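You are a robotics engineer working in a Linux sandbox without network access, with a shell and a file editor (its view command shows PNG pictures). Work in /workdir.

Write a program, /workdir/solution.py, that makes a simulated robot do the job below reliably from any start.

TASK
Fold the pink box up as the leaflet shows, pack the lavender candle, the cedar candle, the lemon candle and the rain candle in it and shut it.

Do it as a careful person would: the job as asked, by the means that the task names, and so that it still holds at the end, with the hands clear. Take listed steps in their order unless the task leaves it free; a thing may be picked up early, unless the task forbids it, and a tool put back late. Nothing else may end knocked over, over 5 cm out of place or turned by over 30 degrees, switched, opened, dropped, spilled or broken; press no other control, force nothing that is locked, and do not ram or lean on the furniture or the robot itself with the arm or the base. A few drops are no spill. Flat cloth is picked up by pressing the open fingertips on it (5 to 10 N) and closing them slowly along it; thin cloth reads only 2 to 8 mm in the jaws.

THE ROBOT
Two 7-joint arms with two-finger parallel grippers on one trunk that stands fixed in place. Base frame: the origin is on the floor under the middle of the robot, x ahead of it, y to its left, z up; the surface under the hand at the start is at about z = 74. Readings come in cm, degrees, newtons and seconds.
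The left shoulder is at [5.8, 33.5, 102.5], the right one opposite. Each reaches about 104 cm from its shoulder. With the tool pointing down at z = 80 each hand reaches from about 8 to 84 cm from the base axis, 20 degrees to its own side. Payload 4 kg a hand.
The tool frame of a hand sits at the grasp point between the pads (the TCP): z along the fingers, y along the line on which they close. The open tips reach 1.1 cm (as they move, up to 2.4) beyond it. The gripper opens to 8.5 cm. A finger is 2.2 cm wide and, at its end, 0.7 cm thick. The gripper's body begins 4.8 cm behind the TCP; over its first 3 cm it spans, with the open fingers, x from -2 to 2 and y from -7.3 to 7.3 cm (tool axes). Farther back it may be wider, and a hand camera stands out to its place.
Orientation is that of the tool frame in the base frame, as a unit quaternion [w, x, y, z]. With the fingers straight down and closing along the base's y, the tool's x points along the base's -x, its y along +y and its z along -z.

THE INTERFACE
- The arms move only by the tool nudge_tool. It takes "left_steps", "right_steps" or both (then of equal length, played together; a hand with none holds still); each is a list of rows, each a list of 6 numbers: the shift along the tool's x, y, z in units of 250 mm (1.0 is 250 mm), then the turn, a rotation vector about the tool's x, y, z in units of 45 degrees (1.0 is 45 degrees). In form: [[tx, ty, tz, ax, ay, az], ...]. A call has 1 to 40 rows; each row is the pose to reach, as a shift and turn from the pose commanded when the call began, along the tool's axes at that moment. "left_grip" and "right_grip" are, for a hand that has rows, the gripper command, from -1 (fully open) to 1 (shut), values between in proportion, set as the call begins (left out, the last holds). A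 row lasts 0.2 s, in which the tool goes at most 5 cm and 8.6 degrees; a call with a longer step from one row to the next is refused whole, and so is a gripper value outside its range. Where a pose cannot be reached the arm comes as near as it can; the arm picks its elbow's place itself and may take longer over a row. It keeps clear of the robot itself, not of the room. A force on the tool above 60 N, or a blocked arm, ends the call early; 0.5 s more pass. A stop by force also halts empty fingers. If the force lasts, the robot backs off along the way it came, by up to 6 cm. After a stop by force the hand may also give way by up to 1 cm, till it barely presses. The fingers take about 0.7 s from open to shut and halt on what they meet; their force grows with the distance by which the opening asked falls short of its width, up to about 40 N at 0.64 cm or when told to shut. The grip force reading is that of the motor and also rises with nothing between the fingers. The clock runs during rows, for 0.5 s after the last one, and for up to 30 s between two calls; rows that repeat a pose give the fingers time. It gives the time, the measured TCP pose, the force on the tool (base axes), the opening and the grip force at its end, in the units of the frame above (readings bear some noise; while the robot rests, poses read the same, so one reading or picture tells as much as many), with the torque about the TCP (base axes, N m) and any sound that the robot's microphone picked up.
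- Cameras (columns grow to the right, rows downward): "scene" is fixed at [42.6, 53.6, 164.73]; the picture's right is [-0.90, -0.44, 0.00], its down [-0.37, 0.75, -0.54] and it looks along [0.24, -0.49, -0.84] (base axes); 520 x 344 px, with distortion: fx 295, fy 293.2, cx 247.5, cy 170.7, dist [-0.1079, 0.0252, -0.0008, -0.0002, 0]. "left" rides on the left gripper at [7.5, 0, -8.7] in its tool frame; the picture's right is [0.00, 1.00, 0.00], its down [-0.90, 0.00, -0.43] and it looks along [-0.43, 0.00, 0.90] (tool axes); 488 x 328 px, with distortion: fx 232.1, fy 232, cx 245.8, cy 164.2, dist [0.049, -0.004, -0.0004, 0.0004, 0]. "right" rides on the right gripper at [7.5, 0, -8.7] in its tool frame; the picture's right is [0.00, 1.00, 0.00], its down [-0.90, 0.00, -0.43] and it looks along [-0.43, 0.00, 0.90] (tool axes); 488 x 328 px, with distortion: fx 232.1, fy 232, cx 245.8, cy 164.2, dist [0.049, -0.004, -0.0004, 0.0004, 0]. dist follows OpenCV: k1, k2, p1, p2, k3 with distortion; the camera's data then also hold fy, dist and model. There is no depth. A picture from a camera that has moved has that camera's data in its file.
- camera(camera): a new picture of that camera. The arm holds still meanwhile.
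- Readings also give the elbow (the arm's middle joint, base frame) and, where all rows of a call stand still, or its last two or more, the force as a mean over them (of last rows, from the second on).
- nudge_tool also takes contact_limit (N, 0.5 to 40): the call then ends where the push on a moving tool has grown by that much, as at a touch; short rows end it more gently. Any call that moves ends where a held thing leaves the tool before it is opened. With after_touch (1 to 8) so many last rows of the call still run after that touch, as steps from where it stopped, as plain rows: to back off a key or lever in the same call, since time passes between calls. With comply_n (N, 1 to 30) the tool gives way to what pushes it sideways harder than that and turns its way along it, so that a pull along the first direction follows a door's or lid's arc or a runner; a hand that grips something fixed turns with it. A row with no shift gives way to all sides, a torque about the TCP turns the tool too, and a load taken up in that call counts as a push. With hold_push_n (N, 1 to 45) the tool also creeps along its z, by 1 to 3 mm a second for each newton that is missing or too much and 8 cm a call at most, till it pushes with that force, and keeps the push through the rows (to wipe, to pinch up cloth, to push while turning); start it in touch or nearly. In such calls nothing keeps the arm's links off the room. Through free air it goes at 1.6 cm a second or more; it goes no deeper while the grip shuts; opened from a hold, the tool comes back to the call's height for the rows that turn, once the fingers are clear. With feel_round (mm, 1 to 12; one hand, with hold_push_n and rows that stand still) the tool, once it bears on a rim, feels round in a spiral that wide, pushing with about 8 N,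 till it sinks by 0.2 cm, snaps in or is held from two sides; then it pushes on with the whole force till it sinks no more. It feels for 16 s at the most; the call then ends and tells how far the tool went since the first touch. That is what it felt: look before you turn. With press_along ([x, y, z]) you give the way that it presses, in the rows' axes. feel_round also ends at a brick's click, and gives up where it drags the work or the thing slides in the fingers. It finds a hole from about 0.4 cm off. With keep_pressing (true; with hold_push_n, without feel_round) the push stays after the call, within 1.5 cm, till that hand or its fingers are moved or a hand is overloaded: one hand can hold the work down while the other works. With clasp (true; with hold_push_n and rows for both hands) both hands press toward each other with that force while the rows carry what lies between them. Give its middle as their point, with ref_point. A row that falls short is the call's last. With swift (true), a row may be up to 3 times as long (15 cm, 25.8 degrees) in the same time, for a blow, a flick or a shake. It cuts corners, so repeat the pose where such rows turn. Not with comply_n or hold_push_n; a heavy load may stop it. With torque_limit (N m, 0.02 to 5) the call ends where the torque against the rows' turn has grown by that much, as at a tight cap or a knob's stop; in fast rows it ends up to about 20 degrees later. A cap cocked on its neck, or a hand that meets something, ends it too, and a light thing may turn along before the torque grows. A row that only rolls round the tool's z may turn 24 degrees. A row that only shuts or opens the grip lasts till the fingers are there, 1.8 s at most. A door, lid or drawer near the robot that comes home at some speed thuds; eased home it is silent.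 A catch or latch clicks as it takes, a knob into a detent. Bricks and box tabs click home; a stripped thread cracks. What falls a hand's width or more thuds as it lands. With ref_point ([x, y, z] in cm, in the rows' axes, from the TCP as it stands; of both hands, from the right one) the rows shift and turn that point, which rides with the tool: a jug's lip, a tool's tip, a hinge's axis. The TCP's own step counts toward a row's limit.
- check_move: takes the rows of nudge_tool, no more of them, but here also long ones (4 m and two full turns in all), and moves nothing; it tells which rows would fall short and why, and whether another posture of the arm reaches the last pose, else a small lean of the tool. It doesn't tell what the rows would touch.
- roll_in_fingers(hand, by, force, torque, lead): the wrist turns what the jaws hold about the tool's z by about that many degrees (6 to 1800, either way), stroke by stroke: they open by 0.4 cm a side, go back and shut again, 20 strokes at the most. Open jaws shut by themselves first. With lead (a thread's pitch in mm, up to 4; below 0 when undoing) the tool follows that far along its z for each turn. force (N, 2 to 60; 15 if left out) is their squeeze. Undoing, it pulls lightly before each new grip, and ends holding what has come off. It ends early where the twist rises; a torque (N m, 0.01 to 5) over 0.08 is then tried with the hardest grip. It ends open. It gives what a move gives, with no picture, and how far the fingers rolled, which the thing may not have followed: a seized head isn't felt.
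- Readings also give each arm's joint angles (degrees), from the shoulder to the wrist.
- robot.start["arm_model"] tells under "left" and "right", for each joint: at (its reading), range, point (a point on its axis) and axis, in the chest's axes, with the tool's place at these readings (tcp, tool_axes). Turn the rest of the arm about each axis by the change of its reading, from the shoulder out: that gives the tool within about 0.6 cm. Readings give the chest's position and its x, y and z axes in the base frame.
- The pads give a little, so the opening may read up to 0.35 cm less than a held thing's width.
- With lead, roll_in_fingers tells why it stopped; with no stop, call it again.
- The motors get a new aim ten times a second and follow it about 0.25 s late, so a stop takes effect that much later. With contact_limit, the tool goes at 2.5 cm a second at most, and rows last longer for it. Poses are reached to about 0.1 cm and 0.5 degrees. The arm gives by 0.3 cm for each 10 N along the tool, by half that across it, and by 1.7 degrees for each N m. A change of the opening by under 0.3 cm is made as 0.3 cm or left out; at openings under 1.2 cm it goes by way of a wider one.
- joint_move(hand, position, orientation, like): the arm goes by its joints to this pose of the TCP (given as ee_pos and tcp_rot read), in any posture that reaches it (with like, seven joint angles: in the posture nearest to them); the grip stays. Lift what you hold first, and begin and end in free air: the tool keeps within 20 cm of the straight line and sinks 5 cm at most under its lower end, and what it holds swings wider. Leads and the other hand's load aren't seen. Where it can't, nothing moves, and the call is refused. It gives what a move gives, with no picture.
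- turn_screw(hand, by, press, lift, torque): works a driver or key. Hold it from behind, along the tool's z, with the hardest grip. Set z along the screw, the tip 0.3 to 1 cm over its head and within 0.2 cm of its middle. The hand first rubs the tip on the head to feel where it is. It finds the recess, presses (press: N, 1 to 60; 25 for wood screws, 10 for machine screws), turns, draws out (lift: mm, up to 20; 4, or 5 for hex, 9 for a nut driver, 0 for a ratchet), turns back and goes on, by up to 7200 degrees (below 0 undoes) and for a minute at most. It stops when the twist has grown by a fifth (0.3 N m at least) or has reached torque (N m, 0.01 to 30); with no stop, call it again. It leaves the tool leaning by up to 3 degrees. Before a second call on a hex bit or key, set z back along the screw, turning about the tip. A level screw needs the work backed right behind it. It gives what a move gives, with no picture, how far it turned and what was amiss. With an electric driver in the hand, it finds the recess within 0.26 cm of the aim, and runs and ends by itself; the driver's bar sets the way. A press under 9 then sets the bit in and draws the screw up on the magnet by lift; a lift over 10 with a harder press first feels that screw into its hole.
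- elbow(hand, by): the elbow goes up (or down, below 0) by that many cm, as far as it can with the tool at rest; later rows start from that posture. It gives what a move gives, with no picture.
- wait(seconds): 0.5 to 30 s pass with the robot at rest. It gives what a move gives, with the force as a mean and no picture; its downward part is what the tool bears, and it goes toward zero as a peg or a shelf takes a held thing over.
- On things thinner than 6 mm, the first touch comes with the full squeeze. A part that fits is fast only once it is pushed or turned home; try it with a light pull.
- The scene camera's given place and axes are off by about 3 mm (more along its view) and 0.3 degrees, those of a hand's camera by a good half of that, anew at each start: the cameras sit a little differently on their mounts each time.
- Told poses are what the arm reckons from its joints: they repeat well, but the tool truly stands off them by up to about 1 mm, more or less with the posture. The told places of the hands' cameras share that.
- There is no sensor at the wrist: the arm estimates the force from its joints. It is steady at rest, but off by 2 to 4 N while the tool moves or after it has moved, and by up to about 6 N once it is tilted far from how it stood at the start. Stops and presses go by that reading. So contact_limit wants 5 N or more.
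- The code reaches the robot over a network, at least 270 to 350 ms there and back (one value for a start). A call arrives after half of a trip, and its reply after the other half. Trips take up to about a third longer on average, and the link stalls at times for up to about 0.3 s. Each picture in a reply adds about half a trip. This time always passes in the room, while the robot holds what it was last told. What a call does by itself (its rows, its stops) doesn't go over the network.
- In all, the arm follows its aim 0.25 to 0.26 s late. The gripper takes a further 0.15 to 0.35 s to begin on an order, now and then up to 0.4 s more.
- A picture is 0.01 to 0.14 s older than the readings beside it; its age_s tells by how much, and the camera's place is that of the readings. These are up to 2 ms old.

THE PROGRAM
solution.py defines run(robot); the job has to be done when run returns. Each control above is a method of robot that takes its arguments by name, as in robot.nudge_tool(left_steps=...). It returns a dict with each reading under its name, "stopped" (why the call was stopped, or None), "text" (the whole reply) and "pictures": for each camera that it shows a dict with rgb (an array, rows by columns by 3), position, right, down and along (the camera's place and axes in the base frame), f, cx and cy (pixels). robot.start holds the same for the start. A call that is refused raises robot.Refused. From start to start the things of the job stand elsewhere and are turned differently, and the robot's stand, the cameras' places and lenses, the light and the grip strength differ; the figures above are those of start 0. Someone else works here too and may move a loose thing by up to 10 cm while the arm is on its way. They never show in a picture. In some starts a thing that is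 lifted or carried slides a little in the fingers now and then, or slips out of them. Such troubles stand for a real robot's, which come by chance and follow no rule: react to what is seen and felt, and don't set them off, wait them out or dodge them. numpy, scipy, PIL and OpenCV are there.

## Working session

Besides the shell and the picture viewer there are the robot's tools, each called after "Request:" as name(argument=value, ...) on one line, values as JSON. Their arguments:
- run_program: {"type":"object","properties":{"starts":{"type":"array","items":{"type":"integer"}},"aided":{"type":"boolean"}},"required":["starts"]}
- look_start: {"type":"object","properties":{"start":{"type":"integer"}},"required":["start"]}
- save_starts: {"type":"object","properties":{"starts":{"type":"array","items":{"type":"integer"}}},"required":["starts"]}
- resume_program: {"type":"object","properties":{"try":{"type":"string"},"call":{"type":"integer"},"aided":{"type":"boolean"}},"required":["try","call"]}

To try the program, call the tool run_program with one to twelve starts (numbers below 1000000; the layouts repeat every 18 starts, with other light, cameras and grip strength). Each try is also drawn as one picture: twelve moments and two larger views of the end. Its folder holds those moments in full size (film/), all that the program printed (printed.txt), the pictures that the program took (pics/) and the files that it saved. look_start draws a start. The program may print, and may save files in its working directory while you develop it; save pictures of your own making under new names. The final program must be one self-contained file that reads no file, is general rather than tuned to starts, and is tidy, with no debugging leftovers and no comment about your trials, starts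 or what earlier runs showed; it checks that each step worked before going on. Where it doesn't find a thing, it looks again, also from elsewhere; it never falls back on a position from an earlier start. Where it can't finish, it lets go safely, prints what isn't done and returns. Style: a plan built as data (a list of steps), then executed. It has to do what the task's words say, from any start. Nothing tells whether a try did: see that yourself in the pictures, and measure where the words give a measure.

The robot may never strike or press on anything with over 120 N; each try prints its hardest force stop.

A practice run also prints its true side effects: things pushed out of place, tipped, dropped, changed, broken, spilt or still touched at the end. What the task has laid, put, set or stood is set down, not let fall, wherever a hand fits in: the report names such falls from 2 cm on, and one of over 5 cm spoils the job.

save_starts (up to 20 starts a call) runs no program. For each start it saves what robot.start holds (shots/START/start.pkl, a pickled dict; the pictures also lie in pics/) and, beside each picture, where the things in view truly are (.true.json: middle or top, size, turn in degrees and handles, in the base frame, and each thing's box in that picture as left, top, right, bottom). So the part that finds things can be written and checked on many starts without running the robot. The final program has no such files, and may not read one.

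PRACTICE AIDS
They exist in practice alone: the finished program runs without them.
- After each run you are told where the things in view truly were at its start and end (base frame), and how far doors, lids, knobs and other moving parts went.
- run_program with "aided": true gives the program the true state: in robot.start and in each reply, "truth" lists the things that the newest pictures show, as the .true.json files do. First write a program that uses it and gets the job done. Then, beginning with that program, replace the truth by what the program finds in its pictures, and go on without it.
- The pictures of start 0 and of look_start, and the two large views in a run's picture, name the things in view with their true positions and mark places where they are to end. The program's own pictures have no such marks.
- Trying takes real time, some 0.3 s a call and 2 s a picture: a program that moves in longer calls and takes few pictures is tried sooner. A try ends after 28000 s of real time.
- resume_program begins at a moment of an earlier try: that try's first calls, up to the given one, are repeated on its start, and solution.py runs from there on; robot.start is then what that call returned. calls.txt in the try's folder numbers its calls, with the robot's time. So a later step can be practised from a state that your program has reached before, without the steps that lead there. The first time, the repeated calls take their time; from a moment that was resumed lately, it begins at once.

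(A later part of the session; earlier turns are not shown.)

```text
truly, at the start (base frame, cm): pink box middle [64.6, -3.1, 74.1], turned -177.0 degrees; lavender candle middle [86.5, 25.5, 75.7], turned 28.0 degrees; pink box inside top [64.6, -3.3, 74.3], turned -177.0 degrees; cedar candle middle [58.1, 25.6, 75.7], turned -113.0 degrees; lemon candle middle [64.0, -40.7, 75.7], turned -112.0 degrees; rain candle middle [82.6, -47.8, 75.7], turned 115.0 degrees; pink box right lid wing middle [56.1, -25.9, 74.1], turned to 0.0 degrees (shut 90.0, open 0.0); pink box right front ear middle [53.4, 7.5, 74.1], turned to -0.0 degrees (shut 90.0, open 0.0); pink box right back ear middle [54.5, -14.9, 74.1], turned to 0.0 degrees (shut 90.0, open 0.0); pink box right side middle [53.9, -3.7, 74.1], turned to -0.0 degrees (shut 90.0, open 0.0); pink box lid middle [65.8, -25.0, 74.1], turned to 0.0 degrees (shut 90.0, open 0.0); pink box lid flap middle [66.3, -35.3, 74.1], turned to 0.0 degrees (shut 90.0, open 0.0); pink box wall top middle [63.9, 11.0, 74.1], turned to -0.0 degrees (shut 90.0, open 0.0); pink box front wall middle [64.0, 8.1, 74.1], turned to -0.0 degrees (shut 90.0, open 0.0); pink box inner wall middle [63.7, 13.8, 74.1], turned to -0.0 degrees (shut 90.0, open 0.0); pink box back wall middle [65.2, -14.3, 74.1], turned to -0.0 degrees (shut 90.0, open 0.0)
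truly, at the end (base frame, cm): pink box wall top middle [64.0, 7.7, 79.3], turned to 85.5 degrees (shut 90.0, open 0.0); pink box lid middle [63.9, -1.1, 79.3], turned to 90.0 degrees (shut 90.0, open 0.0); pink box lid flap middle [63.9, 7.0, 77.2], turned to 90.1 degrees (shut 90.0, open 0.0); pink box inner wall middle [63.9, 7.4, 76.8], turned to 93.6 degrees (shut 90.0, open 0.0); pink box front wall middle [64.0, 8.1, 76.7], turned to 89.4 degrees (shut 90.0, open 0.0); pink box left lid wing middle [71.6, -0.8, 77.3], turned to 90.1 degrees (shut 90.0, open 0.0); pink box right lid wing middle [56.3, -0.8, 77.3], turned to 93.1 degrees (shut 90.0, open 0.0); pink box left side middle [72.1, -0.6, 76.7], turned to 89.2 degrees (shut 90.0, open 0.0); pink box right side middle [55.7, -0.6, 76.7], turned to 89.2 degrees (shut 90.0, open 0.0); pink box back wall middle [63.9, -9.3, 76.7], turned to 89.8 degrees (shut 90.0, open 0.0); pink box left back ear middle [69.2, -8.8, 76.7], turned to 93.4 degrees (shut 90.0, open 0.0); leaflet middle [103.5, -9.4, 87.3], turned -107.0 degrees
truly, parts that move: pink box right lid wing turns from 90 (shut) to 0 (open) degrees: 0 at the start, 0 to 170.1 on the way, 93.1 at the end; pink box right front ear turns from 90 (shut) to 0 (open) degrees: -0 at the start, -70.5 to 166.7 on the way, 89.6 at the end; pink box right back ear turns from 90 (shut) to 0 (open) degrees: 0 at the start, -70.5 to 169.1 on the way, 89.6 at the end; pink box right side turns from 90 (shut) to 0 (open) degrees: -0 at the start, -0 to 159 on the way, 89.2 at the end; pink box lid turns from 90 (shut) to 0 (open) degrees: 0 at the start, -0.2 to 90 on the way, 90 at the end; pink box lid flap turns from 90 (shut) to 0 (open) degrees: 0 at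 the start, 0 to 107.6 on the way, 90.1 at the end; pink box wall top turns from 90 (shut) to 0 (open) degrees: -0 at the start, -0 to 107.3 on the way, 85.5 at the end; pink box front wall turns from 90 (shut) to 0 (open) degrees: -0 at the start, -0.1 to 90.3 on the way, 89.4 at the end
The box is folded, packed and shut.

start 120: the program ran to its end; ended at 822 s after 342 calls; force stops 0; side effects: none; picture: runs/060_start120/film.png
truly, at the start (base frame, cm): pink box middle [62.1, 6.8, 74.1], turned -174.0 degrees; lavender candle middle [56.4, 50.4, 75.7], turned 175.0 degrees; pink box inside top [62.1, 6.6, 74.3], turned -174.0 degrees; cedar candle middle [50.9, 40.4, 75.7], turned -89.0 degrees; lemon candle middle [53.9, -26.7, 75.7], turned 18.0 degrees; rain candle middle [87.0, -22.9, 75.7], turned 93.0 degrees; pink box inner wall middle [60.2, 23.7, 74.1], turned to -0.0 degrees (shut 90.0, open 0.0); pink box wall top middle [60.6, 20.8, 74.1], turned to -0.0 degrees (shut 90.0, open 0.0); pink box front wall middle [60.9, 18.0, 74.1], turned to -0.0 degrees (shut 90.0, open 0.0); pink box right back ear middle [52.7, -5.5, 74.1], turned to 0.0 degrees (shut 90.0, open 0.0); pink box right front ear middle [50.2, 16.8, 74.1], turned to -0.0 degrees (shut 90.0, open 0.0); pink box right lid wing middle [54.9, -16.4, 74.1], turned to 0.0 degrees (shut 90.0, open 0.0); pink box back wall middle [63.3, -4.4, 74.1], turned to -0.0 degrees (shut 90.0, open 0.0); pink box lid middle [64.5, -15.0, 74.1], turned to 0.0 degrees (shut 90.0, open 0.0); pink box left front ear middle [71.5, 19.2, 74.1], turned to -0.0 degrees (shut 90.0, open 0.0); pink box right side middle [51.4, 5.6, 74.1], turned to 0.0 degrees (shut 90.0, open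 0.0)
truly, at the end (base frame, cm): pink box middle [58.8, 0.5, 74.1], turned -180.0 degrees; pink box wall top middle [58.8, 8.8, 79.3], turned to 89.3 degrees (shut 90.0, open 0.0); pink box lid middle [58.8, -0.2, 79.3], turned to 91.6 degrees (shut 90.0, open 0.0); pink box lid flap middle [58.8, 8.0, 77.2], turned to 88.2 degrees (shut 90.0, open 0.0); pink box inner wall middle [58.8, 8.4, 76.7], turned to 89.9 degrees (shut 90.0, open 0.0); pink box front wall middle [58.8, 9.1, 76.7], turned to 89.4 degrees (shut 90.0, open 0.0); pink box left lid wing middle [66.5, 0.2, 77.3], turned to 90.7 degrees (shut 90.0, open 0.0); pink box left side middle [67.0, 0.5, 76.7], turned to 89.2 degrees (shut 90.0, open 0.0); pink box back wall middle [58.9, -8.3, 76.7], turned to 88.2 degrees (shut 90.0, open 0.0); pink box right back ear middle [53.5, -7.9, 76.7], turned to 89.5 degrees (shut 90.0, open 0.0); pink box right lid wing middle [51.1, 0.1, 77.3], turned to 90.0 degrees (shut 90.0, open 0.0); pink box left back ear middle [64.2, -7.9, 76.7], turned to 89.5 degrees (shut 90.0, open 0.0); pink box right side middle [50.7, 0.4, 76.7], turned to 89.4 degrees (shut 90.0, open 0.0); leaflet middle [93.0, 12.1, 87.3], turned -104.0 degrees
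truly, parts that move: pink box inner wall turns from 90 (shut) to 0 (open) degrees: -0 at the start, -0 to 109 on the way, 89.9 at the end; pink box wall top turns from 90 (shut) to 0 (open) degrees: -0 at the start, -0 to 109.8 on the way, 89.3 at the end; pink box front wall turns from 90 (shut) to 0 (open) degrees: -0 at the start, -0 to 90.4 on the way, 89.4 at the end; pink box right back ear turns from 90 (shut) to 0 (open) degrees: 0 at the start, -68.5 to 168.7 on the way, 89.5 at the end; pink box right front ear turns from 90 (shut) to 0 (open) degrees: -0 at the start, -68.5 to 167.6 on the way, 89.6 at the end; pink box right lid wing turns from 90 (shut) to 0 (open) degrees: 0 at the start, 0 to 172 on the way, 90 at the end; pink box back wall turns from 90 (shut) to 0 (open) degrees: -0 at the start, -0 to 90.5 on the way, 88.2 at the end; pink box lid turns from 90 (shut) to 0 (open) degrees: 0 at the start, -0.2 to 91.6 on the way, 91.6 at the end
The box is folded, packed and shut.

start 122: the program ran to its end; ended at 886 s after 364 calls; force stops 0; side effects: none; picture: runs/060_start122/film.png
truly, at the start (base frame, cm): pink box middle [64.8, 16.6, 74.1], turned -162.0 degrees; lavender candle middle [56.6, 38.8, 75.7], turned -17.0 degrees; pink box inside top [64.8, 16.4, 74.3], turned -162.0 degrees; cedar candle middle [64.7, 46.8, 75.7], turned 174.0 degrees; lemon candle middle [58.9, -41.4, 75.7], turned 17.0 degrees; rain candle middle [76.8, -33.7, 75.7], turned -144.0 degrees; pink box right lid wing middle [62.5, -7.6, 74.1], turned to 0.0 degrees (shut 90.0, open 0.0); pink box right front ear middle [51.1, 24.0, 74.1], turned to -0.0 degrees (shut 90.0, open 0.0); pink box inner wall middle [59.6, 32.7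, 74.1], turned to -0.0 degrees (shut 90.0, open 0.0); pink box wall top middle [60.4, 30.0, 74.1], turned to -0.0 degrees (shut 90.0, open 0.0); pink box right back ear middle [58.1, 2.7, 74.1], turned to 0.0 degrees (shut 90.0, open 0.0); pink box front wall middle [61.3, 27.3, 74.1], turned to -0.0 degrees (shut 90.0, open 0.0); pink box lid flap middle [74.7, -14.0, 74.1], turned to 0.0 degrees (shut 90.0, open 0.0); pink box lid middle [71.6, -4.3, 74.1], turned to 0.0 degrees (shut 90.0, open 0.0); pink box right side middle [54.6, 13.3, 74.1], turned to -0.0 degrees (shut 90.0, open 0.0); pink box left front ear middle [71.5, 30.6, 74.1], turned to -0.0 degrees (shut 90.0, open 0.0)
truly, at the end (base frame, cm): pink box middle [58.9, 1.1, 74.1], turned -179.0 degrees; pink box wall top middle [58.8, 9.5, 79.3], turned to 84.5 degrees (shut 90.0, open 0.0); pink box lid middle [59.0, 0.6, 79.3], turned to 90.0 degrees (shut 90.0, open 0.0); pink box lid flap middle [58.9, 8.8, 77.3], turned to 89.9 degrees (shut 90.0, open 0.0); pink box inner wall middle [58.9, 9.1, 76.8], turned to 94.7 degrees (shut 90.0, open 0.0); pink box front wall middle [58.8, 9.8, 76.7], turned to 89.5 degrees (shut 90.0, open 0.0); pink box left lid wing middle [66.6, 1.0, 77.4], turned to 91.0 degrees (shut 90.0, open 0.0); pink box left side middle [67.1, 1.3, 76.7], turned to 89.1 degrees (shut 90.0, open 0.0); pink box back wall middle [59.1, -7.5, 76.7], turned to 89.3 degrees (shut 90.0, open 0.0); pink box right lid wing middle [51.4, 0.9, 77.4], turned to 94.1 degrees (shut 90.0, open 0.0); pink box left back ear middle [64.4, -7.1, 76.7], turned to 89.6 degrees (shut 90.0, open 0.0); pink box right side middle [50.8, 1.0, 76.7], turned to 89.2 degrees (shut 90.0, open 0.0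); leaflet middle [101.3, -4.7, 87.3], turned -82.0 degrees
truly, parts that move: pink box right lid wing turns from 90 (shut) to 0 (open) degrees: 0 at the start, 0 to 170.8 on the way, 94.1 at the end; pink box right front ear turns from 90 (shut) to 0 (open) degrees: -0 at the start, -70 to 167.4 on the way, 89.6 at the end; pink box inner wall turns from 90 (shut) to 0 (open) degrees: -0 at the start, -0 to 109 on the way, 94.7 at the end; pink box wall top turns from 90 (shut) to 0 (open) degrees: -0 at the start, -0 to 105.3 on the way, 84.5 at the end; pink box right back ear turns from 90 (shut) to 0 (open) degrees: 0 at the start, -70 to 167.2 on the way, 89.6 at the end; pink box front wall turns from 90 (shut) to 0 (open) degrees: -0 at the start, -0.1 to 90 on the way, 89.5 at the end; pink box lid flap turns from 90 (shut) to 0 (open) degrees: 0 at the start, 0 to 107.5 on the way, 89.9 at the end; pink box lid turns from 90 (shut) to 0 (open) degrees: 0 at the start, -0.5 to 90 on the way, 90 at the end
The box is folded, packed and shut.

start 124: the program ran to its end; ended at 946 s after 403 calls; force stops 0; side effects: none; picture: runs/060_start124/film.png
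truly, at the start (base frame, cm): pink box middle [66.1, 13.6, 74.1], turned -177.0 degrees; lavender candle middle [81.4, 42.0, 75.7], turned 92.0 degrees; pink box inside top [66.1, 13.5, 74.3], turned -177.0 degrees; cedar candle middle [62.0, 43.9, 75.7], turned 72.0 degrees; lemon candle middle [54.4, -34.5, 75.7], turned 10.0 degrees; rain candle middle [64.7, -28.7, 75.7], turned -15.0 degrees; pink box right front ear middle [54.9, 24.4, 74.1], turned to -0.0 degrees (shut 90.0, open 0.0); pink box inner wall middle [65.3, 30.6, 74.1], turned to -0.0 degrees (shut 90.0, open 0.0); pink box wall top middle [65.5, 27.7, 74.1], turned to -0.0 degrees (shut 90.0, open 0.0); pink box front wall middle [65.6, 24.8, 74.1], turned to -0.0 degrees (shut 90.0, open 0.0); pink box right side middle [55.4, 13.1, 74.1], turned to -0.0 degrees (shut 90.0, open 0.0); pink box right lid wing middle [57.4, -9.0, 74.1], turned to 0.0 degrees (shut 90.0, open 0.0); pink box left front ear middle [76.3, 25.3, 74.1], turned to -0.0 degrees (shut 90.0, open 0.0); pink box right back ear middle [55.9, 2.0, 74.1], turned to 0.0 degrees (shut 90.0, open 0.0); pink box lid middle [67.1, -8.3, 74.1], turned to 0.0 degrees (shut 90.0, open 0.0); pink box lid flap middle [67.5, -18.5, 74.1], turned to 0.0 degrees (shut 90.0, open 0.0)
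truly, at the end (base frame, cm): pink box middle [59.0, 0.6, 74.1], turned 179.0 degrees; pink box wall top middle [59.1, 9.0, 79.3], turned to 85.9 degrees (shut 90.0, open 0.0); pink box lid middle [59.0, 0.2, 79.3], turned to 89.7 degrees (shut 90.0, open 0.0); pink box lid flap middle [59.1, 8.3, 77.2], turned to 90.4 degrees (shut 90.0, open 0.0); pink box inner wall middle [59.1, 8.6, 76.8], turned to 93.3 degrees (shut 90.0, open 0.0); pink box front wall middle [59.1, 9.3, 76.7], turned to 89.4 degrees (shut 90.0, open 0.0); pink box left lid wing middle [66.7, 0.4, 77.3], turned to 90.6 degrees (shut 90.0, open 0.0); pink box left side middle [67.2, 0.6, 76.7], turned to 89.2 degrees (shut 90.0, open 0.0); pink box back wall middle [58.9, -8.0, 76.7], turned to 90.0 degrees (shut 90.0, open 0.0); pink box right lid wing middle [51.5, 0.6, 77.3], turned to 93.9 degrees (shut 90.0, open 0.0); pink box left back ear middle [64.3, -7.7, 76.7], turned to 89.6 degrees (shut 90.0, open 0.0); pink box right side middle [50.8, 0.7, 76.7], turned to 89.2 degrees (shut 90.0, open 0.0); leaflet middle [93.5, 8.2, 87.3], turned -94.0 degrees
truly, parts that move: pink box right front ear turns from 90 (shut) to 0 (open) degrees: -0 at the start, -71.8 to 167.8 on the way, 89.6 at the end; pink box inner wall turns from 90 (shut) to 0 (open) degrees: -0 at the start, -0 to 109.5 on the way, 93.3 at the end; pink box wall top turns from 90 (shut) to 0 (open) degrees: -0 at the start, -0 to 109.3 on the way, 85.9 at the end; pink box front wall turns from 90 (shut) to 0 (open) degrees: -0 at the start, -0 to 90.5 on the way, 89.4 at the end; pink box right side turns from 90 (shut) to 0 (open) degrees: -0 at the start, -0 to 159.3 on the way, 89.2 at the end; pink box right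 lid wing turns from 90 (shut) to 0 (open) degrees: 0 at the start, 0 to 170.7 on the way, 93.9 at the end; pink box left front ear turns from 90 (shut) to 0 (open) degrees: -0 at the start, -40.1 to 166 on the way, 89.6 at the end; pink box right back ear turns from 90 (shut) to 0 (open) degrees: 0 at the start, -71.8 to 166.5 on the way, 89.6 at the end
pack the rain candle: stopped in row 4 (right hand): the held thing left the tool; the commanded pose is now the measured one
pack the rain candle: the rain candle is not in the jaws
The box is folded, packed and shut.

start 125: the program ran to its end; ended at 128 s after 81 calls; force stops 0; side effects: none; picture: runs/060_start125/film.png
truly, at the start (base frame, cm): pink box middle [65.7, 13.0, 74.1], turned 178.0 degrees; lavender candle middle [59.4, 47.1, 75.7], turned -123.0 degrees; pink box inside top [65.7, 12.9, 74.3], turned 178.0 degrees; cedar candle middle [84.6, 47.2, 75.7], turned 8.0 degrees; lemon candle middle [66.3, -25.4, 75.7], turned -37.0 degrees; rain candle middle [66.6, -39.3, 75.7], turned -177.0 degrees; pink box right lid wing middle [55.1, -8.8, 74.1], turned to 0.0 degrees (shut 90.0, open 0.0); pink box lid flap middle [64.3, -19.1, 74.1], turned to 0.0 degrees (shut 90.0, open 0.0); pink box lid middle [64.8, -8.9, 74.1], turned to 0.0 degrees (shut 90.0, open 0.0); pink box right back ear middle [54.6, 2.3, 74.1], turned to 0.0 degrees (shut 90.0, open 0.0); pink box right front ear middle [55.5, 24.7, 74.1], turned to -0.0 degrees (shut 90.0, open 0.0); pink box back wall middle [65.2, 1.8, 74.1], turned to -0.0 degrees (shut 90.0, open 0.0); pink box left lid wing middle [74.4, -9.6, 74.1], turned to 0.0 degrees (shut 90.0, open 0.0); pink box right side middle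 [55.0, 13.5, 74.1], turned to -0.0 degrees (shut 90.0, open 0.0); pink box front wall middle [66.2, 24.3, 74.1], turned to -0.0 degrees (shut 90.0, open 0.0); pink box wall top middle [66.3, 27.1, 74.1], turned to -0.0 degrees (shut 90.0, open 0.0)
truly, at the end (base frame, cm): pink box middle [65.7, 13.0, 74.1], turned 178.0 degrees; lavender candle middle [59.4, 47.1, 75.7], turned -123.0 degrees; pink box inside top [65.7, 12.9, 74.3], turned 178.0 degrees; cedar candle middle [84.6, 47.2, 75.7], turned 8.0 degrees; lemon candle middle [59.6, -30.5, 75.7], turned -40.0 degrees; rain candle middle [71.4, -45.5, 75.7], turned -177.0 degrees; pink box lid middle [64.8, -8.9, 74.1], turned to 0.0 degrees (shut 90.0, open 0.0); pink box front wall middle [66.2, 24.3, 74.1], turned to -0.0 degrees (shut 90.0, open 0.0); pink box wall top middle [66.3, 27.1, 74.1], turned to -0.0 degrees (shut 90.0, open 0.0); pink box right lid wing middle [55.1, -8.8, 74.1], turned to 0.0 degrees (shut 90.0, open 0.0); pink box right front ear middle [55.5, 24.7, 74.1], turned to -0.0 degrees (shut 90.0, open 0.0); pink box inner wall middle [66.5, 30.0, 74.1], turned to -0.0 degrees (shut 90.0, open 0.0); pink box back wall middle [65.2, 1.8, 74.1], turned to -0.0 degrees (shut 90.0, open 0.0); pink box right side middle [55.0, 13.5, 74.1], turned to -0.0 degrees (shut 90.0, open 0.0); pink box lid flap middle [64.3, -19.1, 74.1], turned to 0.0 degrees (shut 90.0, open 0.0); pink box right back ear middle [54.6, 2.3, 74.1], turned to 0.0 degrees (shut 90.0, open 0.0)
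truly, parts that move: pink box right lid wing turns from 90 (shut) to 0 (open) degrees: 0 at the start, 0 to 0 on the way, 0 at the end; pink box lid flap turns from 90 (shut) to 0 (open) degrees: 0 at the start, 0 to 0 on the way, 0 at the end; pink box lid turns from 90 (shut) to 0 (open) degrees: 0 at the start, 0 to 0 on the way, 0 at the end; pink box right back ear turns from 90 (shut) to 0 (open) degrees: 0 at the start, 0 to 0 on the way, 0 at the end; pink box right front ear turns from 90 (shut) to 0 (open) degrees: -0 at the start, -0 to -0 on the way, -0 at the end; pink box back wall turns from 90 (shut) to 0 (open) degrees: -0 at the start, -0 to -0 on the way, -0 at the end; pink box left lid wing turns from 90 (shut) to 0 (open) degrees: 0 at the start, 0 to 0 on the way, 0 at the end; pink box right side turns from 90 (shut) to 0 (open) degrees: -0 at the start, -0 to -0 on the way, -0 at the end
move the candles out of the way: the lemon candle is not in the jaws
move the candles out of the way: there is no free spot for the lemon candle
move the candles out of the way: there is no free spot for the lemon candle
move the candles out of the way: there is no free spot for the lemon candle
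move the candles out of the way: there is no free spot for the lemon candle
move the candles out of the way: there is no free spot for the lemon candle
move the candles out of the way: there is no free spot for the lemon candle
move the candles out of the way: there is no free spot for the lemon candle
Stopped at: move the candles out of the way. Not done: kink the far side; fold up the near side; fold up the far side; turn in the back ears; turn in the front ears; crease the inner wall; lift the front wall; roll the front wall over the ears; press the tabs home; raise the back wall; kink the far wing; fold up the near wing; fold up the far wing; crease the flap; push the tray back onto the table; pack the lavender candle; pack the cedar candle; pack the lemon candle; pack the rain candle; shut the lid.

start 108: the program ran to its end; ended at 846 s after 349 calls; force stops 0; side effects: none; picture: runs/060_start108/film.png
truly, at the start (base frame, cm): pink box middle [66.9, 6.4, 74.1], turned -179.0 degrees; lavender candle middle [66.6, 41.9, 75.7], turned 0.0 degrees; pink box inside top [66.9, 6.3, 74.3], turned -179.0 degrees; cedar candle middle [58.1, 38.6, 75.7], turned -152.0 degrees; lemon candle middle [62.7, -34.8, 75.7], turned -153.0 degrees; rain candle middle [74.3, -32.1, 75.7], turned 71.0 degrees; pink box right lid wing middle [57.5, -15.9, 74.1], turned to 0.0 degrees (shut 90.0, open 0.0); pink box right back ear middle [56.3, -4.8, 74.1], turned to 0.0 degrees (shut 90.0, open 0.0); pink box lid middle [67.2, -15.5, 74.1], turned to 0.0 degrees (shut 90.0, open 0.0); pink box back wall middle [67.0, -4.8, 74.1], turned to -0.0 degrees (shut 90.0, open 0.0); pink box lid flap middle [67.3, -25.7, 74.1], turned to 0.0 degrees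 (shut 90.0, open 0.0); pink box right side middle [56.2, 6.3, 74.1], turned to -0.0 degrees (shut 90.0, open 0.0); pink box left lid wing middle [76.8, -15.7, 74.1], turned to 0.0 degrees (shut 90.0, open 0.0); pink box right front ear middle [56.1, 17.6, 74.1], turned to -0.0 degrees (shut 90.0, open 0.0); pink box left back ear middle [77.7, -4.6, 74.1], turned to 0.0 degrees (shut 90.0, open 0.0); pink box wall top middle [66.8, 20.6, 74.1], turned to -0.0 degrees (shut 90.0, open 0.0)
truly, at the end (base frame, cm): pink box middle [59.0, 0.4, 74.1], turned 180.0 degrees; pink box wall top middle [59.0, 8.7, 79.3], turned to 85.1 degrees (shut 90.0, open 0.0); pink box lid middle [59.0, -0.3, 79.3], turned to 92.0 degrees (shut 90.0, open 0.0); pink box lid flap middle [59.0, 7.9, 77.3], turned to 87.7 degrees (shut 90.0, open 0.0); pink box inner wall middle [59.0, 8.4, 76.8], turned to 94.1 degrees (shut 90.0, open 0.0); pink box front wall middle [59.0, 9.1, 76.7], turned to 89.5 degrees (shut 90.0, open 0.0); pink box left lid wing middle [66.7, 0.0, 77.3], turned to 90.5 degrees (shut 90.0, open 0.0); pink box left side middle [67.2, 0.3, 76.7], turned to 89.2 degrees (shut 90.0, open 0.0); pink box back wall middle [58.9, -8.4, 76.7], turned to 87.6 degrees (shut 90.0, open 0.0); pink box right lid wing middle [51.4, 0.1, 77.3], turned to 93.9 degrees (shut 90.0, open 0.0); pink box left back ear middle [64.3, -8.0, 76.7], turned to 89.4 degrees (shut 90.0, open 0.0); pink box right side middle [50.8, 0.4, 76.7], turned to 89.2 degrees (shut 90.0, open 0.0); leaflet middle [95.1, -6.4, 87.3], turned -90.0 degrees
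truly, parts that move: pink box right lid wing turns from 90 (shut) to 0 (open) degrees: 0 at the start, 0 to 171 on the way, 93.9 at the end; pink box right back ear turns from 90 (shut) to 0 (open) degrees: 0 at the start, -70.6 to 167.4 on the way, 89.4 at the end; pink box lid turns from 90 (shut) to 0 (open) degrees: 0 at the start, -0.2 to 92 on the way, 92 at the end; pink box back wall turns from 90 (shut) to 0 (open) degrees: -0 at the start, -0.1 to 90.5 on the way, 87.6 at the end; pink box lid flap turns from 90 (shut) to 0 (open) degrees: 0 at the start, 0 to 106.2 on the way, 87.7 at the end; pink box right side turns from 90 (shut) to 0 (open) degrees: -0 at the start, -0 to 159 on the way, 89.2 at the end; pink box left lid wing turns from 90 (shut) to 0 (open) degrees: 0 at the start, 0 to 172 on the way, 90.5 at the end; pink box right front ear turns from 90 (shut) to 0 (open) degrees: -0 at the start, -70.6 to 167.4 on the way, 89.6 at the end
The box is folded, packed and shut.
```

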